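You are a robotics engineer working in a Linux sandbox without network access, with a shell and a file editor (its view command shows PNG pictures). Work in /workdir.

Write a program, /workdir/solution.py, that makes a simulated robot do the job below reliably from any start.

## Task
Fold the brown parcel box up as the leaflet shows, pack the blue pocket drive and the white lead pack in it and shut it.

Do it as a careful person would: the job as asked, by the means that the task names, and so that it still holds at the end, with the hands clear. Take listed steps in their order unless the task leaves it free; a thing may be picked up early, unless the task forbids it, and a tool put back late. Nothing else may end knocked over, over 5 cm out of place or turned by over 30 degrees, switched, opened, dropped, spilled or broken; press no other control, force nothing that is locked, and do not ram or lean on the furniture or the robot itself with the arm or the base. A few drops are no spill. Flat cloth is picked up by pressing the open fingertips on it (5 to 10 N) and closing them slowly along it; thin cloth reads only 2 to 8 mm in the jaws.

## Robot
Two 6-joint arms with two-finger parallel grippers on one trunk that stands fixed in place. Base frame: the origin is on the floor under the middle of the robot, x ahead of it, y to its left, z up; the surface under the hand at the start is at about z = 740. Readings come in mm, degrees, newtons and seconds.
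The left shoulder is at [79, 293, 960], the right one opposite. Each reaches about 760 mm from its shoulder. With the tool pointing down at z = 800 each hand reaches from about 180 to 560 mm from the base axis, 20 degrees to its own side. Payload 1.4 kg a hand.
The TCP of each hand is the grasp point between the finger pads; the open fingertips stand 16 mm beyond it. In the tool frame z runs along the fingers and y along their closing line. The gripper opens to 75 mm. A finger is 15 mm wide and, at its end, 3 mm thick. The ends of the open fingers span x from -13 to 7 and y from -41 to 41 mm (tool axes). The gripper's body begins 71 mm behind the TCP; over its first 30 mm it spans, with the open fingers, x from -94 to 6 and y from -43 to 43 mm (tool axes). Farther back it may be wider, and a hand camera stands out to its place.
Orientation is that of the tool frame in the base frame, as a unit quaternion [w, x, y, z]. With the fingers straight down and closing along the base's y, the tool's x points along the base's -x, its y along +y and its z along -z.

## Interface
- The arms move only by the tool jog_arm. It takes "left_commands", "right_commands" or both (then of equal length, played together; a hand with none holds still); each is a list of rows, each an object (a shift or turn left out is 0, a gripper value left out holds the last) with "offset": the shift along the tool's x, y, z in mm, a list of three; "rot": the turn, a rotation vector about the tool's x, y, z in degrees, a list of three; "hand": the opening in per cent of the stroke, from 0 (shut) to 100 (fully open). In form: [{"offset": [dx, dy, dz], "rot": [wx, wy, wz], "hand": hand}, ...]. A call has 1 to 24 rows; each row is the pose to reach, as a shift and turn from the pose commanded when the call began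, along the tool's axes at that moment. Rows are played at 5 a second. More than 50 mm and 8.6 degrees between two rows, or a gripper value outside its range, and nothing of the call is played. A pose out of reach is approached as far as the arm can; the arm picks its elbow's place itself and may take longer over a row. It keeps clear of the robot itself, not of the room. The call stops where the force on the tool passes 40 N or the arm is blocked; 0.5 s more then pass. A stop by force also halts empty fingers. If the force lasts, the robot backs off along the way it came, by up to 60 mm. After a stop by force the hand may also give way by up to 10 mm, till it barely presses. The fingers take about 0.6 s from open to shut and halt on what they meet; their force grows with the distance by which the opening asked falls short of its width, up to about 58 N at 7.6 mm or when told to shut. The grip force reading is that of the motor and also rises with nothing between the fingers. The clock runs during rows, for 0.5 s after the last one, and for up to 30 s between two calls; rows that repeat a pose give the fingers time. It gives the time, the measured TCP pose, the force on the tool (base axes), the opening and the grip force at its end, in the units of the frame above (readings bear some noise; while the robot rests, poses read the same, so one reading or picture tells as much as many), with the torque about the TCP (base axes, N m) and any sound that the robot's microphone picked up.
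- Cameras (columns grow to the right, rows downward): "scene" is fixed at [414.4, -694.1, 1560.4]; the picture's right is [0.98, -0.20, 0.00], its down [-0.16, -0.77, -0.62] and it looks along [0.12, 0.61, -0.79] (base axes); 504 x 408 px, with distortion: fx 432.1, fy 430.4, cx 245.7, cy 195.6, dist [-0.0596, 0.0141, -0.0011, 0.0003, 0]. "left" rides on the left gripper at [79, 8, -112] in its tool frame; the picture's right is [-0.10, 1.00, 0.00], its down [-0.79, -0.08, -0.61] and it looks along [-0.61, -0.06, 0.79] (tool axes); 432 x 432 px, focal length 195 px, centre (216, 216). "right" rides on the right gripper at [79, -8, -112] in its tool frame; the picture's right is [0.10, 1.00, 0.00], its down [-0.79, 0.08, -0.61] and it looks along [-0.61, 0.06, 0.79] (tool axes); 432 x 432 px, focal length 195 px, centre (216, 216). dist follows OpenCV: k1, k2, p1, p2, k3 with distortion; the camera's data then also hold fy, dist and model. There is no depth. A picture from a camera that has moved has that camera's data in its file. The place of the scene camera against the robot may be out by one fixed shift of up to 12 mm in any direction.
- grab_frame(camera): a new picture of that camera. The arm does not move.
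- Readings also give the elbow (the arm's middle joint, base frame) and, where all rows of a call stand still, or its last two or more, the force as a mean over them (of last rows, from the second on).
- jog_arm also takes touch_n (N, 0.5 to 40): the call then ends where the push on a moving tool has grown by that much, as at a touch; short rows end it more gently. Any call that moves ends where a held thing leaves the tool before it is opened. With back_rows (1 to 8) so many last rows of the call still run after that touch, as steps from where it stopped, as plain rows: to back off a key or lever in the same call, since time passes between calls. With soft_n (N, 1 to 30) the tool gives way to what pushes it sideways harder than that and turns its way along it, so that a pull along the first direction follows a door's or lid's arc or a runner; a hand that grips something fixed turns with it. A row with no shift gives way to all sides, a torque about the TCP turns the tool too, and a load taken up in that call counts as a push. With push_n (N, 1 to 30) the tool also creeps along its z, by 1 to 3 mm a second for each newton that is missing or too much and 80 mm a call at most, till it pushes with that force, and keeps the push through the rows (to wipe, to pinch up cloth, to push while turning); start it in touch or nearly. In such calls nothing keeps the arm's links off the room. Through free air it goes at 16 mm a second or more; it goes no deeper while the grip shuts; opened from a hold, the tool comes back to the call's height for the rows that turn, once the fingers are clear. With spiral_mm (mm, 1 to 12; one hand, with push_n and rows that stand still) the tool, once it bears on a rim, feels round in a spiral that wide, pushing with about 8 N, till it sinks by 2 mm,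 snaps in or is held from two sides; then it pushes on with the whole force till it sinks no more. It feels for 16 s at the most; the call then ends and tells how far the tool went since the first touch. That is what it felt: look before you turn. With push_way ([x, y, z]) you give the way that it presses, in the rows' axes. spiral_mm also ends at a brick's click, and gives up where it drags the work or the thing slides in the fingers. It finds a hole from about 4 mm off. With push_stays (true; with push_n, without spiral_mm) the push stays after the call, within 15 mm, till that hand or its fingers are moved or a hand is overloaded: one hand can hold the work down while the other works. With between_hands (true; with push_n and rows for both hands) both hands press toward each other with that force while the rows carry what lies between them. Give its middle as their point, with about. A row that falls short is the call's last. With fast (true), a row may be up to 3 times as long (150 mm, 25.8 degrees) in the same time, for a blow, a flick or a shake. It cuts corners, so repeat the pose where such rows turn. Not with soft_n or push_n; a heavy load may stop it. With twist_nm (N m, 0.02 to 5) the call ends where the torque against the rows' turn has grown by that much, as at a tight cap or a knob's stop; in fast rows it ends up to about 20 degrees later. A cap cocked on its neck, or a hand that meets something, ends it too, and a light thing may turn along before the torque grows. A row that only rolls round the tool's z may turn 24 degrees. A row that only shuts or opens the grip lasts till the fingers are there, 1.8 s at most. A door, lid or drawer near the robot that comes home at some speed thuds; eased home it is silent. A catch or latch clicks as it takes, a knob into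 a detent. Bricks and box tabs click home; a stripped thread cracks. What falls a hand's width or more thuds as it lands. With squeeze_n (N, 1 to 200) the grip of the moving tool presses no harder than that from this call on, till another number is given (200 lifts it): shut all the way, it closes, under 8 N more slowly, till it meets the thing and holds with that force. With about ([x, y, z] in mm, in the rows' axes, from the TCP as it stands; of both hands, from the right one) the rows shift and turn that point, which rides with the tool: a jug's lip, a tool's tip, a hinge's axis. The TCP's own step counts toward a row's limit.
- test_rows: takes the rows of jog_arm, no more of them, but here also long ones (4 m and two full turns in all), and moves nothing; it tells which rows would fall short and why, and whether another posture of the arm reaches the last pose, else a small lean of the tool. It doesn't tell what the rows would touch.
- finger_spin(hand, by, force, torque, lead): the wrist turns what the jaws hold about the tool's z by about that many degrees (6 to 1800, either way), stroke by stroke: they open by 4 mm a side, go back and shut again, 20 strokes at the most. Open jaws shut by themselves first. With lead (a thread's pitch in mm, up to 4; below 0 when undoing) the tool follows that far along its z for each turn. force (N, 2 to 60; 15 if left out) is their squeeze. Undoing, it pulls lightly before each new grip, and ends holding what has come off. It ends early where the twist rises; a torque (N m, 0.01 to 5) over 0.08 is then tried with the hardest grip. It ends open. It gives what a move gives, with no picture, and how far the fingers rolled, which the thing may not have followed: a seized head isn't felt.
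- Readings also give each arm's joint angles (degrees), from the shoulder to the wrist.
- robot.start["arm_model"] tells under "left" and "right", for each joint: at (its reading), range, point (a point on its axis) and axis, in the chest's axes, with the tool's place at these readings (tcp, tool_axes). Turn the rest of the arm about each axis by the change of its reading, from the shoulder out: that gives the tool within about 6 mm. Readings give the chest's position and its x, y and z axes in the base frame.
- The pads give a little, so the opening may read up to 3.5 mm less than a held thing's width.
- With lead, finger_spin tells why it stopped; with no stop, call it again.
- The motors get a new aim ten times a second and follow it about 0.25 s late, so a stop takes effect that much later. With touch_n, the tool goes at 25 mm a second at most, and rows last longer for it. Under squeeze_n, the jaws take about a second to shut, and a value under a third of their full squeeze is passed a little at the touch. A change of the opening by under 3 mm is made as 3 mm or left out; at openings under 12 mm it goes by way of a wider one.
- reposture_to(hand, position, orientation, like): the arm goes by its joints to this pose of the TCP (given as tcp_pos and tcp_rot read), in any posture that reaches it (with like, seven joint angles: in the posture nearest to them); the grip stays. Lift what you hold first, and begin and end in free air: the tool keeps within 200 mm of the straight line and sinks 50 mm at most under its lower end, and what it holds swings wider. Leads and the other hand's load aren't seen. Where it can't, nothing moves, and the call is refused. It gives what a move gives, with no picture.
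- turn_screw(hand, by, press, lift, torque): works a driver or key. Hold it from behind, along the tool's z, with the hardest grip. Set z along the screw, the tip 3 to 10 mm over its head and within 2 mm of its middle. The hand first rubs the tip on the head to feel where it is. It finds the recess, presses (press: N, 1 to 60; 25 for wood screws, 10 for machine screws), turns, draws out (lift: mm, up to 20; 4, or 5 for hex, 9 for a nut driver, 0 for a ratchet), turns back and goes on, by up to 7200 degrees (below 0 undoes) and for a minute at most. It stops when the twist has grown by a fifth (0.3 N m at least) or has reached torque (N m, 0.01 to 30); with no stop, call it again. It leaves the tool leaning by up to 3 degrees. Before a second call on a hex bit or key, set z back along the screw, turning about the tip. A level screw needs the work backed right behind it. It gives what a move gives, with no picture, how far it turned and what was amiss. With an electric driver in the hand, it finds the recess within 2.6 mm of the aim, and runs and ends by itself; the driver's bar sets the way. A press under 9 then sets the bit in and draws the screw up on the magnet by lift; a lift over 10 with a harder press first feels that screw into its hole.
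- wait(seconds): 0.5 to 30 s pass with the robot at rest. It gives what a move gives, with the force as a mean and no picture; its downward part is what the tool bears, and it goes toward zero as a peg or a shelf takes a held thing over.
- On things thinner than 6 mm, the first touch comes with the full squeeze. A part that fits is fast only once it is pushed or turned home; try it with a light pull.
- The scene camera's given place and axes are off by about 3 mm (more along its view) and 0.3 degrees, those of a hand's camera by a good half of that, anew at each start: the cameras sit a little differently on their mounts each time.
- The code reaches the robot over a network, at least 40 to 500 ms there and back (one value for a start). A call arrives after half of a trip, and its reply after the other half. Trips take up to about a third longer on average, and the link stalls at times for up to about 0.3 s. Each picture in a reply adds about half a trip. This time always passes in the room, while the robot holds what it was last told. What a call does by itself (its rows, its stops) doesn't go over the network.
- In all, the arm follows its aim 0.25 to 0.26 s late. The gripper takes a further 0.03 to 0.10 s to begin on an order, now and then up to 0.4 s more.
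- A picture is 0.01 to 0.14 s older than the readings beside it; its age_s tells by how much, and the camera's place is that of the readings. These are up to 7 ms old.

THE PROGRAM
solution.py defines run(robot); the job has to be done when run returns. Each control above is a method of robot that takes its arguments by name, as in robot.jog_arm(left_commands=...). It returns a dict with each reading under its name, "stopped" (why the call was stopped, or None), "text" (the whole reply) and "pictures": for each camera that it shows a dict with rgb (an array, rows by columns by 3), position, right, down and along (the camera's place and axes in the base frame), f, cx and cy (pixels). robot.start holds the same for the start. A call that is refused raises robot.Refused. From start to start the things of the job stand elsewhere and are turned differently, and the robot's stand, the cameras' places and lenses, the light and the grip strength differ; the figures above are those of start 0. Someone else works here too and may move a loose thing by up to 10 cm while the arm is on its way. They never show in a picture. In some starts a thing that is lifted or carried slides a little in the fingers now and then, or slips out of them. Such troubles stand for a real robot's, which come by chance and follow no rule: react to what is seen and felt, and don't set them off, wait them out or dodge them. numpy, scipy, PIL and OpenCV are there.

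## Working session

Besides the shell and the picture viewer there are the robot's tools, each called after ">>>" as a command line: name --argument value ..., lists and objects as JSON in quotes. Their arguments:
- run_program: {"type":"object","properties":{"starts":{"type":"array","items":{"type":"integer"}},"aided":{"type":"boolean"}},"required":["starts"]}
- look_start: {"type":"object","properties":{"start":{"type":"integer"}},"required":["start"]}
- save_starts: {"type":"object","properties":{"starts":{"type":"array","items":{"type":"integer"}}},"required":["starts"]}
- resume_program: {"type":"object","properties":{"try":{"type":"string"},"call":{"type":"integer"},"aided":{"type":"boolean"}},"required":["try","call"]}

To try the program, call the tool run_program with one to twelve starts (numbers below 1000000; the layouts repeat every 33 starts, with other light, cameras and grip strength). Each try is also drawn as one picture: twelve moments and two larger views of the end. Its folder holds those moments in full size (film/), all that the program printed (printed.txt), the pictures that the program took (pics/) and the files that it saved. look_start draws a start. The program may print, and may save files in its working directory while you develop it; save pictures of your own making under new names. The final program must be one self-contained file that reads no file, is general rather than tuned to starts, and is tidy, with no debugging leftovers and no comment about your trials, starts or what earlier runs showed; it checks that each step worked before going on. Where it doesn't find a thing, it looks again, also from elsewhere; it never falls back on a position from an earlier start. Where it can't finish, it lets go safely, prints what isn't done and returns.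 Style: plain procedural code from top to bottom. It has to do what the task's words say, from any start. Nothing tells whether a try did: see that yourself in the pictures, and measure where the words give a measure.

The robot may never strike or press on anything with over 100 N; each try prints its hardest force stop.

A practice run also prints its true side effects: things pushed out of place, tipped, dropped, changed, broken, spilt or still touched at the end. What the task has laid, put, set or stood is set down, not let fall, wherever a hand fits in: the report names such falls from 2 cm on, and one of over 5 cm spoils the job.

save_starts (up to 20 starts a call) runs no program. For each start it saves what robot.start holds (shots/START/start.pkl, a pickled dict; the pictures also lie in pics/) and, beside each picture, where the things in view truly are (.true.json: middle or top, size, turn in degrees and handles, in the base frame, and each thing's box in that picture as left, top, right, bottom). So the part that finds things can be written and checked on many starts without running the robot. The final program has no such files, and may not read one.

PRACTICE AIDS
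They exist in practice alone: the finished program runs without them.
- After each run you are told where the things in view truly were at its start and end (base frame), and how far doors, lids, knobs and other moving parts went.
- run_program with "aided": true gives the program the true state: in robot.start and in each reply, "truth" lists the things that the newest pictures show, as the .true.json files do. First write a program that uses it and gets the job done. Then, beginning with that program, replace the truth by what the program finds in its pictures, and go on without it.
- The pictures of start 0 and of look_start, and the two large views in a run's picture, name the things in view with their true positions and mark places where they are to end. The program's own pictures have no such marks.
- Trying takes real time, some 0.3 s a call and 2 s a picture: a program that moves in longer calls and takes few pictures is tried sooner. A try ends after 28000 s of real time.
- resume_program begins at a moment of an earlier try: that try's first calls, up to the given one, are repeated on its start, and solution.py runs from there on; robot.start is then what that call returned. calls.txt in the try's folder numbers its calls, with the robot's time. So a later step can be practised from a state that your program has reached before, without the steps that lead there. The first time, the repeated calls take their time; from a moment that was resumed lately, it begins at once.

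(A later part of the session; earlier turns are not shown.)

```bash
cd /workdir && cat f/g_fold.py
```

```text
# ---------------------------------------------------------------- folding

# Creases that one hand folds alone: a point on it, the bearing of its panel, the panel's length, where to look from.
CREASES = {'side+': ((HALF_X, 0), 0, WALL, 70), 'side-': ((-HALF_X, 0), 180, WALL, 70),
           'wing+': ((WING_X, 220), 0, WING, 260), 'wing-': ((-WING_X, 220), 180, WING, 260),
           'flap': ((0, 283.5), 90, FLAP, 280)}
TUCK = 118.0


def crease_stroke(name, camera_side, press=20.0):
    """One fingertip pins the card inside the crease; the other takes the panel's edge and rolls it over that tip.

    Folded card springs back by half, so a stroke begins where the last one left the panel, and the last one
    presses the panel nearly flat. Gives the way down, the pinned part and the rest."""
    point, heading, length, _ = CREASES[name]
    K, angle, most = frame((*point, 0), turn(Z, heading)), max(S['box']['angles'][name], 0), 38.0
    inset = 10 if angle < 4 else min(66 - length * cos(angle), length + 7)
    tilt, span, rim = -3, inset + length * cos(angle), length * sin(angle)

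    def axes(roll):
        return turn(Y, -roll) @ tool_axes(camera_side * Y)

    def pin(roll, gap, force, lift=0.0, jaws=None, inward=0.0, lead=0.0):
        return moved(K, touch((-inset - inward, 0, CARD + lift), axes(roll), gap, (lead, 0, -force), -X, jaws=jaws))

    def gap_at(roll, overlap=rim - span * sin(tilt)):
        """The opening at which the panel's edge lies that far up the outer finger."""
        return min(inset * cos(roll) + np.sqrt(max(length**2 - (overlap + inset * sin(roll))**2, 0)), OPEN)

    def flatten(fold, force):
        s = inset * sin(most)
        along, up = s * cos(fold) + 1.5 * sin(fold), s * sin(fold) - 1.5 * cos(fold) + 1.5
        gap, slant = np.hypot(inset + along, up - CARD), 0.6 * (180 - fold)
        roll = min(most, bearing(up - CARD - 2, inset + along))
        return moved(K, touch((along, 0, up), axes(roll), gap, (-force * sin(slant), 0, -force * cos(slant))))

    down = [pin(tilt, min(span + 11, OPEN), force, lift, inward=3) for lift, force in
            ((55 + rim, 0), (15 + rim, 0), (17, 0), (4, 0), (-1, 0), (0, 0.4 * press), (0, 0.8 * press))]
    rolls, pinned, flat = np.linspace(tilt, most, 9), down[-1:] * 2, []
    if angle < 55:
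        gap = gap_at(most)
        pinned += [pin(tilt, span, press, jaws=span - 13)] * 4
        pinned += [pin(a, gap_at(a), press, jaws=gap_at(a) - 13) for a in rolls[1:]]
        if angle > 27:
            gaps = np.linspace(gap, inset * cos(most), 5)[1:]
            pinned += [pin(most, gap, press, jaws=max(gap - 13, gaps[-1] - 4), lead=-3) for gap in gaps]
            gap = gaps[-1]
    else:
        gap, folds = inset * cos(most) + 1.5, np.linspace(134, 166 if length == WALL else 175, 7)
        gaps = np.linspace(OPEN, gap, 11)
        rolls = np.interp(-gaps, [-gap_at(a, 12) for a in rolls], rolls)
        pinned += [pin(a, OPEN, press, lead=-a / 16) for a in np.linspace(tilt, rolls[0], 6)[1:-1]]
        pinned += [pin(a, g, press - 3, lead=-a / 10) for a, g in zip(rolls, gaps)]
        flat = [flatten(fold, length / 3) for fold in folds] + [flatten(folds[-1], length / 3)] * 4
        flat += [flatten(fold, length / 3 * (fold - 110) / 66) for fold in folds[-2::-1]] + [pin(most, gap, press / 2)]
    out = [pin(most - 20 * t, gap + t * (OPEN - gap), press * (0.9 - 0.8 * t), lead=2) for t in np.arange(1, 7) / 6]
    out += [pin(most - back, OPEN, 0, lift) for lift, back in ((4, 20), (25, 26), (55, 32), (90, 36))]
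    return down, pinned + pinned[-1:], flat + out


def bear_down(hand, waypoint):
    """Goes lower or higher till the hand presses down as hard as the waypoint says; gives how much lower."""
    sink = 0.0
    for _ in range(3):
        missing = -waypoint['push'][2] - S['reply'][hand + '_contact_force'][2]
        if abs(missing) < 3.5:
            break
        sink += np.clip(missing / 4, -3, 3)
        follow({hand: [moved(frame(-sink * Z), waypoint)]})
    return sink


def fold_alone(name, enough, tries):
    """Folds a side, a wing or the flap till it stays at that angle."""
    box, behind = S['box'], -1 if name[-1] == '-' else 1
    ways = [(hand, side * behind * outward(hand)[1]) for hand in (S['back hand'], S['front hand']) for side in MARK]
    if name[:4] != 'side':
        ways = ways[:2]
    used, stops, strokes = [ways[0][0], (box['angles'][name] - 5, box['angles'][name] + 5)], S['stops'], []

    def done():
        hand, limits = used
        park(other(hand))
        creases = {name: limits}
        if name[:4] == 'side' and limits[1] > 90:
            creases.update({ear + name[4]: (-35, 8) for ear in ('front ear', 'back ear')})
        (x, _), _, _, y = CREASES[name]
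        look_at_box({hand: y * outward(hand)[1]}, creases, x if strokes and limits[0] < 50 else 0)
        return box['angles'][name] >= enough - np.clip(sum(angle > 70 for angle in strokes) - 2, 0, 4)

    def act():
        hand, side = ways[ready_for([{hand: sum(crease_stroke(name, side), [])} for hand, side in ways], 5)]
        before = box['angles'][name]
        press = max((20 if before < 55 else 15) - 2 * (S['stops'] - stops), 11)
        down, pinned, out = crease_stroke(name, side, press)
        used[:] = hand, (before - 8 if before > 72 else max(before - 30, -2), min(before + 55, 102))
        park(other(hand))
        go_to(hand, down[0])
        follow({hand: down}, 25)
        lower = frame(-Z * bear_down(hand, down[-1]))
        follow({hand: [moved(lower, point) for point in pinned]}, squeeze_n=14)
        follow({hand: [moved(lower, point) for point in out]})
        strokes.append(before)
        box['angles'][name] = np.interp(before, (0, 25, 54, 55, 90), (12, 48, 72, 84, 92))

    until(f'Folding the {name}', done, act, tries)


def hand_axes(hand, lean, roll=0.0):
    return turn(Y, roll) @ tool_axes(outward(hand), lean)


def hold_path(hand, y, force):
    """Closed fingers come down on the base and pin it."""
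    return [touch((0, y, CARD + z), hand_axes(hand, 33), push=-f * Z, across=4)
            for z, f in ((90, 0), (50, 0), (15, 0), (4, 0), (0, 0), (0, force / 2), (0, force))]


def hold(hand, path):
    go_to(hand, path[0])
    follow({hand: path}, 20)


def let_go(hand, path):
    follow({hand: path[-3::-1]})


def ear_job(end, s):
    """One hand clamps the side wall; the other swings its ear round and squeezes it back against that wall."""
    worker = S['front hand'] if end < 0 else S['back hand']
    holder, name, tilt = other(worker), ('front ear' if end < 0 else 'back ear') + MARK[s], 85.5
    up, R = np.array([s * cos(tilt), 0, sin(tilt)]), hand_axes(holder, 38, s * (90 - tilt))
    grip = np.array([s * HALF_X, 63 if end < 0 else -38, CARD / 2]) + 26 * up
    clamp = [touch(grip + z * up, R, jaws=jaws, push=-force * Z)
             for z, jaws, force in ((70, 37, 0), (30, 37, 0), (0, 37, 0), (0, 0, 0), (0, 0, 6), (0, 0, 12))]
    R = hand_axes(worker, 25) if s > 0 else hand_axes(worker, 27, 12)
    hinge = np.array([s * (HALF_X + 45 * cos(tilt)), end * EAR_Y, 28])

    def swing(angle, effort=1.0):
        along, off = np.array([-s * sin(angle), end * cos(angle), 0]), np.array([s * cos(angle), end * sin(angle), 0])
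        point = hinge + np.interp(angle, (100, 140), (35, 25)) * along
        point += (1.5 + 13 * max(cos(angle), 0) + 12 * abs(sin(angle))) * off
        gap = s * (hinge - point)[0] + 1.5
        if angle < 140:
            gap = np.clip(gap + np.interp(angle, (110, 140), (20, 0)), 20, OPEN)
        return touch(point, R, gap, -effort * np.interp(angle, (0, 90, 130, 145), (0, 2, 2.4, 0)) * off, -s * X)

    start = min(S['box']['angles'][name], 60)
    first = swing(start - 18, 0)
    sweep = [beside(first, 50 * Z), beside(first, 20 * Z), first] + [swing(a) for a in np.arange(start, 100, 11)]
    squeeze = [swing(a) for a in np.linspace(105, 168, 9)] + [dict(swing(168), jaws=jaws) for jaws in (11, 11, 8, 8)]
    back = [swing(a, 0) for a in np.linspace(168, 70, 7)[1:]]
    return name, holder, worker, clamp, sweep, squeeze, back + [beside(back[-1], 50 * Z)]


def ear_needs(end, s):
    _, holder, worker, clamp, sweep, squeeze, back = ear_job(end, s)
    return {holder: clamp, worker: sweep + squeeze + back}


def look_with_both(creases=None, front=-130, back=130):
    look_at_box({S['front hand']: front, S['back hand']: back}, creases)


def fold_ear(end, s):
    box, name = S['box'], ear_job(end, s)[0]
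    limits, strokes = [box['angles'][name] - 12, box['angles'][name] + 12], []

    def done():
        side = box['angles']['side' + MARK[s]]
        look_with_both({name: limits, 'side' + MARK[s]: (side - 6, side + 6)})
        return box['angles'][name] >= (83 if len(strokes) < 3 else 78)

    def act():
        if box['angles']['side' + MARK[s]] < 72 and box['angles']['front ear' + MARK[s]] < 30:
            return fold_alone('side' + MARK[s], 81.5, 14)
        ready_for([ear_needs(end, s)])
        _, holder, worker, clamp, sweep, squeeze, back = ear_job(end, s)
        limits[:] = min(box['angles'][name], 40) - 15, 110
        make_room(worker)
        go_to(holder, clamp[0])
        follow({holder: clamp[:3]}, 30)
        follow({holder: clamp[3:4] * 4 + clamp[4:]}, squeeze_n=200)
        go_to(worker, sweep[0])
        follow({worker: sweep})
        follow({worker: squeeze}, squeeze_n=25)
        follow({worker: back})
        box['angles'][name] = 88.0
        strokes.append(name)
        follow({holder: [clamp[3], beside(clamp[3], NONE, 20), clamp[2], clamp[2], clamp[0]]})

    until(f'Folding the {name}', done, act, 5)


def make_room(hand):
    """Keeps the hand on its own side of the box, so that the other one can come in."""
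    if tip_in_box(hand) @ outward(hand) < 115:
        park(hand)


def across_axes(lean):
    """The jaws close along the box's y, the camera faces the robot, and the top leans to the box's front."""
    return turn(X, lean) @ tool_axes(X)


def across_touch(point, lean, gap=0.0, push=NONE, way=Y, jaws=None):
    return touch(point, across_axes(lean), gap, push, way, -2, jaws)


def frontward(angle):
    return np.array([0, -cos(angle), sin(angle)])


def on_front(wall, top, inner, s):
    """The point s mm down the outside of the inner wall, for these angles of the front's three creases."""
    angle = wall + top + inner
    return (np.array([-10, -HALF_Y, CARD / 2]) + WALL * frontward(wall) + STRIP * frontward(wall + top)
            + s * frontward(angle) + CARD / 2 * frontward(angle - 90))


def front_angles():
    return np.array([max(S['box']['angles'][name], 0) for name in ('front', 'top', 'inner')])


def front_lift(high=True):
    """A finger feels along the table for the front's far edge and lifts it by friction. Gives these three parts.

    From an edge that lies quite flat the fingertip soon slips; a low lift leaves the edge ajar for the high one."""
    rest = front_angles()
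    edge, down = on_front(*rest, INNER), 4 if high else 2
    overlap = min(edge[2], 12)

    def at_edge(point, inward=0.0, down=0.0):
        return across_touch(point - overlap * Z, 8, 50, (0, inward, -down), -Y)

    way = [at_edge(edge - 8 * Y + z * Z) for z in (60, 20, 5)]
    feel = [at_edge(edge - 8 * Y, 0, down)] * 5
    feel += [at_edge(edge, force, down) for force in (0, 3, 6, 8, 8, 8, 10 - down)]
    start = (*np.linspace(-0.6, 2, 10), 3, 5)
    if not high:
        lift = [at_edge(on_front(*rest + (a, 0, 0), INNER), 8) for a in (*start, 6, 6)]
        return way, feel, lift + [beside(lift[-1], (0, -8, -4)), way[1]]
    lift = [at_edge(on_front(*rest + (a, *[np.interp(a, (0, 15, 60), (0, 7, 13))] * 2), INNER), 5.5 - a / 35)
            for a in (*start, 8, 13, *np.linspace(20, 68 - rest[0], 6))]
    return way, feel, lift + [beside(lift[-1], (0, -y, z)) for y, z in ((5, -2), (30, -8), (50, 10))]


def front_uncreased():
    return front_angles()[1:].sum() < 42


def front_roll():
    """Brings the front wall up and the inner wall over the ears."""
    rest = front_angles()

    def rolling(*angles, inward=0.0, down=0.0):
        point, edge = on_front(*angles, 21), on_front(*angles, INNER)
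        point = edge - 26 * Z if edge[1] < point[1] else point
        return across_touch(np.maximum(point - 2 * sin(sum(angles)) * Y, (0, -200, 21)), 25, 38, (0, inward, -down))

    def raising(wall, gap):
        point = np.array([-10, -HALF_Y, CARD / 2]) + 35 * frontward(wall) + CARD / 2 * frontward(wall - 90)
        return across_touch(point, 52, gap, np.interp(wall, (50, 88), (0, 4)) * frontward(wall + 90), -Y)

    if front_uncreased():
        first = rolling(*rest)
        stages = [(*rest, 0, 0), (*np.maximum(rest, (88, 6, 5)), 4, 0), (*np.maximum(rest, (91, 14, 9)), 7, 1),
                  (*np.maximum(rest, (91, 38, 12)), 5, 7), (90, 62, 14, 3, 10), (81, 78, 15, -2, 9),
                  (87, 90, 18, 1, 10)]
        over = [beside(first, (0, -15, z)) for z in (70, 30, 0)] + [first]
        for a, b, n in zip(stages, stages[1:], (10, 5, 5, 5, 5, 5)):
            over += [rolling(*row[:3], inward=row[3], down=row[4]) for row in np.linspace(a, b, n + 1)[1:]]
    else:
        first = raising(rest[0] - 14, OPEN)
        over = [beside(first, d * frontward(38)) for d in (90, 40, 0)]
        over += [raising(wall, OPEN) for wall in np.linspace(rest[0] - 8, 88, 8)]
        over += [raising(88, gap) for gap in (60, 48, 40)]
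    return over


def front_squeeze(lever):
    """Squeezes front wall and inner wall nearly together.

    The finger bears lever mm down the inner wall: near the crease it folds the strip, farther on the wall itself."""
    path = []
    for inner, s, lean in np.linspace((28, lever, 22), (74, max(lever - 4, 26), 0), 10):
        point = on_front(86, 92, inner, s)
        path.append(across_touch(point, lean, (point[1] + 85.3) / cos(lean), 250 / s * cos(178 + inner) * Z))
    return path


def on_walls(gap, z, down=0.0, lean=0.0, jaws=None):
    """The jaws stand astride the double front wall, one finger on its outside."""
    return across_touch((-10, -83.1, z), lean, gap, -down * Z, -Y, jaws)


def front_tabs():
    """The jaws slide down and shut the double wall over its slots. Gives these two parts and the way out."""
    lower = [on_walls(*row) for row in ((19, 24, 4), (22, 17, 6), (26, 10, 6), (28, 7, 4), (28, 10, -1))]
    close = [on_walls(gap, 11) for gap in (24, 20, 16)] + [on_walls(9.7, 11, jaws=7.5)] * 6
    out = [on_walls(gap, 10, 0, lean) for gap, lean in np.linspace((13, 0), (OPEN, 42), 9)]
    return lower, close, out + [beside(out[-1], (0, -y, z)) for y, z in ((15, 8), (45, 35), (70, 80))]


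def tab_press():
    """While the front hand keeps the double wall shut, the back hand pushes its top down. Gives the way there,
    the press, and the way back, which begins by opening since an edge of card may have got between the fingers."""
    def on_top(y, z, down=0.0, gap=0.0):
        return touch((64, y, z), across_axes(-56) @ turn(Y, -10), gap, -down * Z, -Z)

    way, shares = ((20, 120), (-45, 85), (-80, 66), (-80, 59)), (0, 0.3, 0.6, 0.8, 1, 1, 1, 1, 1, 0.6, 0.2, 0)
    return ([on_top(y, z) for y, z in way],
            {S['back hand']: [on_top(-80, 55, 27 * share) for share in shares],
             S['front hand']: [on_walls(9.7, 11, 26 * share, jaws=7.5) for share in shares]},
            [on_top(y, z, 0, 16) for y, z in way[-1:] * 3 + way[::-1]])


def front_press():
    """Both fingertips lie across the double wall and push its top down till its tabs are home."""
    hand, steps = S['front hand'], ((90, 0), (58, 0), (54, 0), (52, 8), (52, 16), (52, 24))
    paths = [[touch((0, -75, z), tool_axes(side * Y), push=-down * Z, jaws=50) for z, down in steps] for side in MARK]
    path = paths[ready_for([{hand: path} for path in paths])]
    park(other(hand))
    rise(hand, free_height())
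    go_to(hand, path[0])
    follow({hand: path}, 20)
    follow({hand: [moved(frame(-Z * bear_down(hand, path[-1])), path[-1])] * 4 + path[-2::-1]}, 20)


def front_needs():
    path = sum(front_lift() + (front_roll(), front_squeeze(21)) + front_tabs(), [])
    way, press, _ = tab_press()
    return {S['back hand']: hold_path(S['back hand'], 45, 18) + way + press[S['back hand']], S['front hand']: path}


def fold_front():
    box, front, back = S['box'], S['front hand'], S['back hand']
    pin, limits, presses, stops = hold_path(back, 45, 18), {'front': (-2, 55)}, [], []

    def pin_base():
        ready_for([front_needs()])
        make_room(front)
        hold(back, pin)

    def raised():
        look_with_both(limits, -160)
        return box['angles']['front'] > 25

    def lift():
        pin_base()
        flat = box['angles']['front'] < 5
        for high in (False, True) if flat else (True,):
            way, feel, up = front_lift(high)
            go_to(front, way[0])
            follow({front: way}, 25, 0)
            follow({front: feel}, **({'push_n': 4 if high else 2} if flat else {}))
            follow({front: up})
        limits.update(top=(-3, 30))
        let_go(back, pin)

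    def locked():
        look_with_both(limits)
        return box['angles']['front'] > 82 and len(presses) >= (1 if S['clicks'] >= 2 else 3)

    def lock():
        if box['angles']['front'] > 82:
            presses.append(front)
            return front_press()
        pin_base()
        stops.append(S['stops'])
        fresh, over = front_uncreased(), front_roll()
        (lower, close, out), (way, press, away) = front_tabs(), tab_press()
        go_to(front, over[0])
        box['angles'].update(front=48.0, top=45.0, inner=50.0)
        limits.update(front=(-2, 96), top=(0, 100), inner=(0, 110))
        follow({front: over})
        upright = np.interp(tip_in_box(front)[1], (-78, -73), (0, 1)) if fresh else stops[-1] > stops[-2]
        follow({front: front_squeeze(21 + 13 * upright) + lower}, squeeze_n=200)
        if tip_in_box(front)[2] > 24:
            S['stops'] += 1
            raise Failed('the inner wall did not go down')
        follow({front: close})
        let_go(back, pin)
        go_to(back, way[0])
        follow({back: way}, 25)
        follow(press)
        follow({back: away}, 25)
        follow({front: out})
        if S['clicks']:
            box['angles'].update(front=90.0, top=88.0, inner=92.0)
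            limits.clear()

    until('Lifting the front', raised, lift, 6)
    stops.append(S['stops'])
    until('Locking the front wall', locked, lock, 7)


def backward(angle):
    return np.array([0, cos(angle), sin(angle)])


def on_lid(wall, lid, s, off=0.0):
    """The point s mm along the lid and off mm outside it."""
    crease = np.array([0, HALF_Y, CARD / 2]) + WALL * backward(wall)
    return crease + s * backward(wall + lid) + off * backward(wall + lid - 90)


def back_swing():
    """The flap is pinched, and back wall and lid swing up by it as one. Gives the way in, the swing and the way out."""
    angles = S['box']['angles']
    start = max(angles['back'], 0)

    def on_flap(wall, jaws=0.0, s=19):
        lid = min(0.25 * (wall - start) + angles['lid'], 10)
        angle = wall + lid + np.interp(wall, (start, start + 30, 84), (angles['flap'], 45, 25))
        push = (0.8 * backward(wall + lid + 90) + 2 * backward(wall + lid)) * min((wall - start) / 15, 1) * (jaws == 0)
        R = across_axes(angle - 90) @ turn(Y, -25)
        return touch(on_lid(wall, lid, LID) + s * backward(angle), R, push=push, across=-2, jaws=jaws)

    swing = [on_flap(start)] * 4 + [on_flap(a) for a in np.linspace(start + 3, 84, 16)] + [on_flap(84)] * 2
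    swing += [on_flap(a) for a in np.linspace(84, 36, 8)[1:]]
    return ([on_flap(start, 30, s) for s in (90, 45, 19)], swing,
            [on_flap(36, jaws, s) for jaws, s in ((15, 19), (40, 19), (40, 19), (40, 70))])


def back_needs():
    return {S['front hand']: hold_path(S['front hand'], -30, 15), S['back hand']: sum(back_swing(), [])}


def raise_back():
    box, front, back = S['box'], S['front hand'], S['back hand']
    pin, limits = hold_path(front, -30, 15), {'flap': (30, 90)}

    def done():
        look_with_both(limits, back=260)
        return box['angles']['back'] > 22

    def act():
        ready_for([back_needs()])
        way_in, swing, way_out = back_swing()
        limits.update(back=(-2, 50), lid=(-12, 40))
        limits['flap'] = limits.pop('flap')
        make_room(back)
        hold(front, pin)
        go_to(back, way_in[0])
        follow({back: way_in}, 25)
        follow({back: swing + way_out}, squeeze_n=200)
        box['angles'].update(back=31.0, lid=0.0, flap=50.0)
        let_go(front, pin)

    until('Raising the back wall', done, act, 3)


def lid_push(angle, effort=1.0, off=0.0):
    """The back hand's waypoint for the lid at that angle to the table; late on, its other finger backs the wall."""
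    angles = S['box']['angles']
    start = min(angles['back'] + angles['lid'], 60)
    wall = np.interp(angle, (start, 102), (min(angles['back'], start), 90.5))
    point = on_lid(wall, angle - wall, np.interp(angle, (70, 105, 135, 150, 160), (125, 76, 62, 61, 65)),
                   1.5 + off + np.interp(angle, (30, 70), (18, 0)))
    push = effort * np.interp(angle, (start, start + 20, 100, 110), (0, 0.7, 1, 2.5)) * backward(angle + 90)
    lean = np.interp(angle, (120, 152, 168, 180), (-50, -35, -25, -22.5))
    R = across_axes(lean) @ turn(Y, np.interp(angle, (70, 120), (-15, 0)))
    return touch(point, R, np.interp(angle, (100, 125), (0, OPEN)), push, -Y, -2)


def lid_rising():
    """The back hand's waypoints that bring the back wall upright and the lid well over the box."""
    wall, lid = S['box']['angles']['back'], S['box']['angles']['lid']
    if lid < 18:
        first = lid_push(min(wall + lid, 60), 0, 8)
        return ([beside(first, (0, y, z)) for y, z in ((100, 90), (70, 10), (35, 5), (0, 0))]
                + [lid_push(a) for a in np.linspace(min(wall + lid, 60), 150, 36)[1:]])
    behind = [(210, 110, 0, 0), (165, 35, 0, 0)] + [(y, 35, 0, (130 - y) / 20) for y in range(130, 89, -5)]
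    behind += [(90, 42, 0, 2)] + [(90, 46, gap, 2) for gap in range(0, 76, 15)]
    lean = np.clip(lid - 102, -60, -45)
    return ([across_touch((0, y, z), lean, gap, -force * Y) for y, z, gap, force in behind]
            + [lid_push(a) for a in np.linspace(140, 150, 6)])


def lid_moves():
    """The stages of shutting the lid, each as hand: waypoints. The front hand holds the box down and lets go as the
    back hand brings the lid over, bends the flap in, and at last pats the lid home."""
    front, back, rest = S['front hand'], S['back hand'], min(S['box']['angles']['flap'], 75)
    sag = 5.0 * (S['box']['angles']['lid'] >= 18)

    def on_strip(z, force=0.0, y=-74, gap=15):
        return across_touch((0, y, z), 52, gap, (0, 0.25 * force, -force))

    def on_flap(lid, flap, off=0.0):
        wall, lid = 90.5 - sag, lid + sag * (169 - lid) / 38
        point = on_lid(wall, lid - wall, LID) + np.interp(lid, (160, 169), (28, 24)) * backward(lid + flap)
        push = np.clip(0.09 * (flap - rest), 0, 6.7) * backward(lid + flap + 90)
        return across_touch(point + (3.5 + off) * backward(lid + flap - 90), 52, push=push)

    together, last = np.linspace(152, 169, 9), lid_push(180, 0)
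    release = [on_strip(52), on_strip(60, 0, -82), on_strip(75, 0, -115, 0), on_strip(125, 0, -125, 0)]
    bend = [on_flap(150, rest, 12)] + [on_flap(150, a) for a in np.linspace(rest, TUCK, 11)] + [on_flap(150, TUCK)]
    pat = [on_strip(z, force, -55, 0) for z, force in ((100, 0), (70, 0), (58, 0), (54, 1), (52, 2), (52, 3), (52, 3))]
    return [{front: [on_strip(100), on_strip(65), on_strip(56), on_strip(52, 6), on_strip(52, 12), on_strip(52, 18)]},
            {back: lid_rising()},
            {front: release + bend},
            {front: [on_flap(a, TUCK) for a in together] + [on_flap(169, TUCK)], back: [lid_push(a) for a in together]},
            {front: [on_strip(z, 0, y, 0) for y, z in ((-80, 62), (-120, 80), (-150, 100))]},
            {back: [lid_push(a) for a in (171, 173, 175, 177, 178, 179, 179)]},
            {front: pat},
            {back: [last] + [beside(last, (0, y, z)) for y, z in ((4, 3), (9, 15), (15, 30), (40, 90), (110, 100))]},
            {front: [on_strip(z, 0, y, 0) for y, z in ((-56, 60), (-120, 100))]}]


def lid_needs():
    return {hand: sum((stage.get(hand, []) for stage in lid_moves()), []) for hand in HANDS}


def shut_lid():
    box = S['box']
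    limits = {name: (box['angles'][name] - 18, box['angles'][name] + 8) for name in ('back', 'lid')}

    def done():
        if 'flap' in limits:
            views = [view_of_box(S['front hand'], -160), view_of_box(S['back hand'], 240)]
            box['angles'].update(back=88.0, lid=91.0, flap=89.0)
            if follow_box(views, {'lid': (70, 95)}, 32) and box['angles']['lid'] > 78:
                return box['angles']['lid'] > 87
            box['angles'].update(back=52.0, lid=40.0, flap=45.0)
        look_with_both(limits, -160, 260)
        return False

    def act():
        ready_for([lid_needs()])
        stages = lid_moves()[-3::2] if box['angles']['lid'] > 78 else lid_moves()
        make_room(S['back hand'])
        limits.update(back=(20, 96), lid=(0, 85), flap=(25, 80))
        for k, stage in enumerate(stages):
            for hand in set(stage).difference(*stages[:k]):
                go_to(hand, stage[hand][0])
            follow(stage)
        box['angles'].update(back=88.0, lid=91.0, flap=89.0)

    until('Shutting the lid', done, act, 4)
```

```bash
cd /workdir && cat f/b_things.py f/c_vision.py
```

```text
# ---------------------------------------------------------------- the things

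# The blank in its own frame: x across, y from the front wall to the lid, z up from the table.
CARD, HALF_X, HALF_Y, WALL, EAR_Y = 3.0, 84.0, 81.6, 49.0, 78.3
STRIP, INNER, LID, FLAP, WING_X, WING = 6.7, 46.7, 152.9, 40.0, 79.4, 40.6
MARK = {1: '+', -1: '-'}


def both_halves(half):
    return half + [(-x, y) for x, y in half[::-1]]


def blank_panels():
    """name: (parent, point on the crease, crease axis, outline), parents first."""
    panels = {
        'base': (None, None, None, both_halves([(84, -81.6), (84, 81.6)])),
        'front': ('base', (0, -81.6), -X, both_halves([(84, -130.6), (84, -81.6)])),
        'top': ('front', (0, -130.6), -X, both_halves([(81, -137.3), (81, -130.6)])),
        'inner': ('top', (0, -137.3), -X, both_halves([(28.3, -184), (31.3, -187), (60.8, -187), (63.8, -184),
                                                       (78.1, -184), (81, -137.3)])),
        'back': ('base', (0, 81.6), X, both_halves([(84, 81.6), (84, 130.6)])),
        'lid': ('back', (0, 130.6), X, both_halves([(79.4, 130.6), (79.4, 283.5)])),
        'flap': ('lid', (0, 283.5), X, both_halves([(75, 283.5), (62, 323.5)])),
    }
    for s, mark in MARK.items():
        shapes = {
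            'side': ('base', (84, 0), -s * Y, [(84, -78.3), (133, -78.3), (133, 78.3), (84, 78.3)]),
            'front ear': ('side' + mark, (0, -78.3), -X, [(87.4, -137.8), (120.5, -137.8), (131.1, -119.8),
                                                          (131.1, -78.3), (87.4, -78.3)]),
            'back ear': ('side' + mark, (0, 78.3), X, [(87.4, 78.3), (131.1, 78.3), (131.1, 115.3), (120.8, 134.5),
                                                       (87.4, 134.5)]),
            'wing': ('lid', (79.4, 0), -s * Y, [(79.4, 137), (92, 141.6), (103.3, 152.7), (120, 179.5), (120, 261),
                                                (79.4, 277)]),
        }
        for name, (parent, point, axis, outline) in shapes.items():
            panels[name + mark] = (parent, (s * point[0], point[1]), axis, [(s * x, y) for x, y in outline[::s]])
    return panels


def new_thing(name, colour, thick, panels, holes=()):
    """A thing made of flat panels, with points along their edges and a chart of them at 2 pixels a mm."""
    owner, points, normals = [], [], []
    chart = np.full((1400, 1400), 255, np.uint8)
    outlines = [(k, k, panel[3]) for k, panel in enumerate(panels.values())] + [(0, 255, hole) for hole in holes]
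    for k, ink, outline in outlines:
        corners = np.array([(x, y, 0.0) for x, y in outline])
        cv2.fillPoly(chart, [np.round(corners[:, :2] * 2 + 700).astype(np.int32)], ink)
        for a, b in zip(corners, np.roll(corners, -1, 0)):
            n = int(np.linalg.norm(b - a) / 4 + 0.3)
            owner += [k] * n
            points += [a + (b - a) * (i + 0.5) / n for i in range(n)]
            normals += [np.cross(unit(b - a), Z)] * n
    return dict(name=name, colour=colour, thick=thick, panels=panels, chart=chart, owner=np.array(owner),
                points=np.array(points), normals=np.array(normals), place=None, flip=1.0, floor=0.0,
                angles={part: 0.0 for part in list(panels)[1:]})


def new_box():
    slots = [[(s * x, y) for x, y in [(28.4, -78.2), (28.4, -72.5), (63.6, -72.5), (63.6, -78.2)][::s]] for s in MARK]
    return new_thing('box', 'card', CARD, blank_panels(), slots)


def new_item(name, colour, length, width, height):
    outline = both_halves([(width / 2, -length / 2), (width / 2, length / 2)])
    item = new_thing(name, colour, height, {'body': (None, None, None, outline)})
    return dict(item, half=np.array([width, length]) / 2)


def pose_of(thing):
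    return on_table(thing['place'], thing['flip'])


def panel_frames(thing, angles):
    """The frames of the panels' mid-planes in the thing's frame, for crease angles in degrees (0 is flat)."""
    frames = {}
    for name, (parent, point, axis, _) in thing['panels'].items():
        if parent is None:
            frames[name] = frame(Z * (thing['floor'] + thing['thick'] / 2))
        else:
            R, p = turn(axis, angles[name]), np.array([*point, 0.0])
            frames[name] = frames[parent] @ frame(p - R @ p, R)
    return np.array(list(frames.values()))


def placed(frames, owner, points):
    return dot(frames[owner, :3, :3], points[:, None]) + frames[owner, :3, 3]


def points_of(thing):
    """Points all over the thing as it is folded now, in its own frame."""
    points = placed(panel_frames(thing, thing['angles']), thing['owner'], thing['points'])
    return np.vstack([points[::5]] + [points[thing['owner'] == k].mean(0) for k in range(len(thing['panels']))])


def cast(thing, frames, eye, rays, panels):
    """Depth and number of the first face of these panels that each ray meets; -1 where it meets none."""
    depth, face = np.full(len(rays), np.inf), np.full(len(rays), -1)
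    for k in panels:
        start, way = at(inv(frames[k]), eye), rays @ frames[k, :3, :3]
        for level in (-thing['thick'] / 2, thing['thick'] / 2):
            t = (level - start[2]) / (way[:, 2] + 1e-9)
            cell = np.clip((start[:2] + t[:, None] * way[:, :2]) * 2 + 700.5, 0, 1399).astype(int)
            met = (t > 0) & (t < depth) & (thing['chart'][cell[:, 1], cell[:, 0]] == k)
            depth[met], face[met] = t[met], k
    return depth, face
# ---------------------------------------------------------------- seeing

def new_view(picture):
    """A picture with its camera's pose and a mask for each colour, told apart from the table's own hue."""
    rgb = picture['rgb'].astype(np.float32)
    light = np.log(cv2.GaussianBlur(rgb, (0, 0), 0.7) + 4)
    red, blue, bright = light[..., 0] - light[..., 1], light[..., 2] - light[..., 1], light[..., 1]
    top = (red < -0.25) & (np.abs(blue) < 0.25) & (bright > 4)
    usual = [np.median(part[top]) for part in (red, blue, bright)] if top.sum() > 500 else (-0.36, 0.0, 4.8)
    red, blue, bright = red - usual[0], blue - usual[1], bright - usual[2]
    white = (np.abs(red - 0.33) < 0.17) & (np.abs(blue) < 0.18) & (bright > 0.15)
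    green = (blue < -0.17) & (red < 0.3) & (bright > -0.3)
    drive = ((blue > 0.22) & (red < 0.35) & (bright > -1.5)).astype(np.uint8)
    for patch in cv2.findContours(drive, cv2.RETR_EXTERNAL, cv2.CHAIN_APPROX_SIMPLE)[0]:
        cv2.fillConvexPoly(drive, cv2.convexHull(patch), 1)
    shade = np.clip(-bright, 0.2, 1.2)
    brown = (red > 0.42) & (blue < -0.14) & (red - blue > 0.64) & (bright > -1.35)
    orange = (red > 0.6 + 0.16 * shade) | (blue < -0.4 - 0.35 * shade)
    masks = dict(table=(np.abs(red) < 0.16) & (np.abs(blue) < 0.16) & (bright > -1.1),
                 card=brown & ~orange, floor=brown & (red > 0.8),
                 blue=drive, white=(white | green) & (drive == 0))
    u, _, vt = np.linalg.svd(np.column_stack([picture['right'], picture['down'], picture['along']]))
    lens = {key: picture[key] for key in ('f', 'fy', 'cx', 'cy', 'dist') if key in picture}
    return dict(lens, rgb=rgb, bright=bright, pose=frame(picture['position'], u @ vt),
                **{name: mask.astype(np.float32) for name, mask in masks.items()})


def pixels(view, points):
    """Pixel places of points given in the camera's frame."""
    depth = np.maximum(points[..., 2], 1.0)
    x, y = points[..., 0] / depth, points[..., 1] / depth
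    if 'dist' in view:
        k1, k2, p1, p2, k3 = view['dist']
        r = np.minimum(x * x + y * y, 1.5)
        g = 1 + k1 * r + k2 * r**2 + k3 * r**3
        x, y = x * g + 2 * p1 * x * y + p2 * (r + 2 * x * x), y * g + p1 * (r + 2 * y * y) + 2 * p2 * x * y
    return np.stack([view['f'] * x + view['cx'], view.get('fy', view['f']) * y + view['cy']], -1)


def sample(image, uv):
    """The image's values at rows of pixel places; 0 outside it."""
    if uv.size == 0:
        return np.zeros(uv.shape[:-1] + image.shape[2:], np.float32)
    uv = np.clip(uv, -9, 9999).astype(np.float32)
    return cv2.remap(image, uv[..., 0], uv[..., 1], cv2.INTER_LINEAR, borderMode=cv2.BORDER_CONSTANT)


CELL = 4.0
CORNER = np.array([60.0, -840.0])
CELLS = (220, 360)


def top_view(views, colour, height=0.0):
    """Which cells of the table show that colour in one of the views."""
    cells = CORNER + CELL * lattice(range(CELLS[0]), range(CELLS[1]))
    points = np.column_stack([cells, np.full(len(cells), TABLE + height)]).reshape(*CELLS, 3)
    return np.max([sample(view[colour], pixels(view, at(inv(view['pose']), points))) for view in views], 0)


def find_anywhere(views, thing):
    """The place where the flat thing's shape best matches its colour, seen from above, and how well (to 1)."""
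    own, table = top_view(views, thing['colour'], thing['thick']), top_view(views, 'table', thing['thick'])
    offsets = lattice(*[around(360 if thing['angles'] else 80, CELL)] * 2)
    size, best = int(np.sqrt(len(offsets))), (-np.inf, None)
    for heading in range(0, 360 if thing['angles'] else 180, 5):
        cell = np.clip(offsets @ turn(Z, heading)[:2, :2] * 2 + 700, 0, 1399).astype(int)
        shape = (thing['chart'][cell[:, 1], cell[:, 0]] < 255).astype(np.float32).reshape(size, size)
        ring = cv2.dilate(shape, np.ones((9, 9))) - shape
        shape, ring = shape / shape.sum(), ring / ring.sum()
        score = (cv2.filter2D(own, -1, shape - ring, borderType=cv2.BORDER_CONSTANT)
                 + cv2.filter2D(table, -1, ring - shape, borderType=cv2.BORDER_CONSTANT)) / 2
        peak = np.unravel_index(score.argmax(), CELLS)
        if score[peak] > best[0]:
            best = (score[peak], np.array([*(CORNER + CELL * np.array(peak)), heading]))
    return best[1], best[0]


def outline_in(view, thing, V, frames):
    """The edge points with nothing of the thing behind them: which, where on their panels, pixels and normals."""
    def seen(points):
        return pixels(view, at(V, placed(frames, thing['owner'], points)))

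    points, normals = thing['points'], thing['normals']
    middle = seen(points)
    across = unit((seen(points + np.cross(Z, normals)) - middle)[:, ::-1] * (1, -1))
    across *= np.sign(dot(seen(points + normals) - middle, across))[:, None]
    points = points + np.outer(np.sign(dot(seen(points + Z) - middle, across)), Z) * thing['thick'] / 2
    uv, ahead = seen(points), at(V, placed(frames, thing['owner'], points))
    beside = ahead + np.pad(across, ((0, 0), (0, 1))) * ahead[:, 2:] * 2.5 / view['f']
    clear = cast(thing, frames, inv(V)[:3, 3], beside @ V[:3, :3], range(len(frames)))[1] < 0
    keep = clear & (ahead[:, 2] > 20) & (uv > 6).all(1) & (uv < np.array(view['bright'].shape[::-1]) - 7).all(1)
    return np.nonzero(keep)[0], points[keep], uv[keep], across[keep]


def edges_near(view, colour, uv, across, reach):
    """How many pixels off each point that colour gives way to the background, and whether it does at all."""
    steps = np.arange(-reach - 3, reach + 3.01, 0.5)
    line = uv[:, None] + steps[:, None] * across[:, None]
    own, rgb = sample(view[colour], line), sample(view['rgb'], line)
    beyond = 1 - own if colour == 'card' and reach < 6 else sample(view['table'], line)
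    inside = np.maximum(own[:, :-12], own[:, 2:-10])
    outside = np.maximum(beyond[:, 12:], beyond[:, 10:-2])
    hue = rgb - rgb.mean(-1, keepdims=True)
    change = np.linalg.norm(hue[:, 4:-8] - hue[:, 8:-4], axis=-1)
    score = change * (inside > 0.6) * (outside > 0.6) * (1 - 0.5 * np.abs(steps[6:-6]) / reach)
    best, rows = score.argmax(1), np.arange(len(uv))
    window = hue[rows[:, None], best[:, None] + np.arange(13)]
    first, last = window[:, :3].mean(1, keepdims=True), window[:, -3:].mean(1, keepdims=True)
    share = np.clip(dot(window - last, first - last) / (dot(first - last, first - last) + 1e-6), 0, 1)
    return steps[best] + (share.sum(1) - 0.5) / 2, score[rows, best] > 3


def search_place(views, thing, reach, swing):
    """Shifts the thing to where its outline best parts its colour from the table's, in ever finer steps."""
    frames = panel_frames(thing, thing['angles'])
    while reach > 4:
        step = max(reach / 8, 2.0)
        shifts = lattice(around(reach, step), around(reach, step), around(swing, max(swing / 6, 0.7)))
        poses = on_table(thing['place'] + shifts, thing['flip'])
        score = -np.linalg.norm(shifts * (1, 1, 3), axis=1) / reach
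        for view in views:
            which = outline_in(view, thing, inv(view['pose']) @ pose_of(thing), frames)[0][::2]
            V, background = inv(view['pose']) @ poses, view['table'] + view['floor'] - view[thing['colour']]
            for side in (1, -1):
                points = thing['points'][which] + side * (step + 1) * thing['normals'][which]
                ahead = spread_over(V, placed(frames, thing['owner'][which], points))
                score += side * sample(background, pixels(view, ahead)).sum(1)
        thing['place'] = thing['place'] + shifts[score.argmax()]
        reach, swing = reach / 5, swing / 4


def search_crease(views, box, name, low, high):
    """Sets a crease to the angle that best explains where card is seen and how its faces are shaded."""
    names = list(box['panels'])
    moving = [names.index(name)]
    moving += [k for k in range(len(names)) if box['panels'][names[k]][0] == name]
    moving += [k for k in range(len(names)) if box['panels'][names[k]][0] in [names[m] for m in moving[1:]]]
    angles, step = np.linspace(low, high, min(21, int(high - low) + 2), retstep=True)
    choices = [panel_frames(box, {**box['angles'], name: angle}) for angle in angles]
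    cost = 0.01 * (angles - box['angles'][name])**2
    for view in views:
        row, column = np.nonzero((view['card'] + view['table'] + view['floor'])[::2, ::2])
        card, bright = view['card'][::2, ::2][row, column] > 0, view['bright'][::2, ::2][row, column]
        C = inv(pose_of(box)) @ view['pose']
        rays = np.column_stack([2 * column - view['cx'], 2 * row - view['cy'], 0 * row + view['f']]) @ C[:3, :3].T
        near = np.max([cast(box, frames, C[:3, 3], rays, moving)[1] for frames in choices[::2]], 0) >= 0
        rays, card, bright = rays[near], card[near], bright[near]
        behind, fixed = cast(box, choices[0], C[:3, 3], rays, set(range(len(names))) - set(moving))
        for i, frames in enumerate(choices):
            depth, face = cast(box, frames, C[:3, 3], rays, moving)
            face = np.where(depth < behind, face, fixed) + 1
            shade = np.bincount(face, bright * card) / (np.bincount(face, card) + 1e-6)
            unlike = np.minimum(((bright - shade[face]) / 0.4)**2, 0.7)
            cost[i] += np.where(card == (face > 0), unlike * card, 1.0).sum()
    box['angles'][name] = angles[cost.argmin()]
    if step > 1.5:
        search_crease(views, box, name, box['angles'][name] - step, box['angles'][name] + step)


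def fit_outline(views, thing, reaches, loose=None, place_spread=20.0, camera_spread=(0.12, 0.6)):
    """Fits the thing's place, the loose creases (name: spread) and the cameras' errors to the edges in the views.

    Gives the share of the outline that lies where it should, the thing's pose in each camera, and the slopes."""
    names = list(loose or {})
    n = 3 + len(names)
    spread = np.concatenate([np.array([1, 1, 0.4]) * place_spread, [loose[name] for name in names],
                             np.tile(np.repeat(camera_spread, 3), len(views))])
    place, angles = thing['place'], thing['angles']

    def state(x):
        x = x * spread
        B = on_table(place + x[:3], thing['flip'])
        bent = {**angles, **{name: angles[name] + change for name, change in zip(names, x[3:n])}}
        cameras = [frame(e[3:], turn(e[:3])) @ inv(view['pose']) @ B for view, e in zip(views, x[n:].reshape(-1, 6))]
        return place + x[:3], bent, panel_frames(thing, bent), cameras

    def misfit(x):
        _, _, frames, cameras = state(x)
        errors = [dot(pixels(view, at(V, placed(frames, owner, points))) - found, across)
                  for view, V, (owner, points, found, across) in zip(views, cameras, matches)]
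        errors = np.concatenate(errors) / soft
        return np.concatenate([np.sign(errors) * np.sqrt(np.log1p(errors**2)) * soft, x * 0.7])

    x = np.zeros(len(spread))
    for reach in reaches:
        _, _, frames, cameras = state(x)
        matches, soft, right, wrong = [], max(reach / 5, 0.7), 0, 0
        for view, V in zip(views, cameras):
            which, points, uv, across = outline_in(view, thing, V, frames)
            off, found = edges_near(view, thing['colour'], uv, across, reach)
            edges = uv + off[:, None] * across
            matches.append((thing['owner'][which][found], points[found], edges[found], across[found]))
            beside = uv[:, None] + np.array([[-3.0], [3.0]]) * across[:, None]
            astray = (sample(view['table'], beside)[:, 0] > 0.5) | (sample(view[thing['colour']], beside)[:, 1] > 0.5)
            right, wrong = right + (found & (np.abs(off) < 2)).sum(), wrong + (astray & ~found).sum()
        result = least_squares(misfit, x, max_nfev=5)
        x = result.x
    thing['place'], thing['angles'], _, cameras = state(x)
    return right / (right + wrong + 5), cameras, result.jac / spread
```

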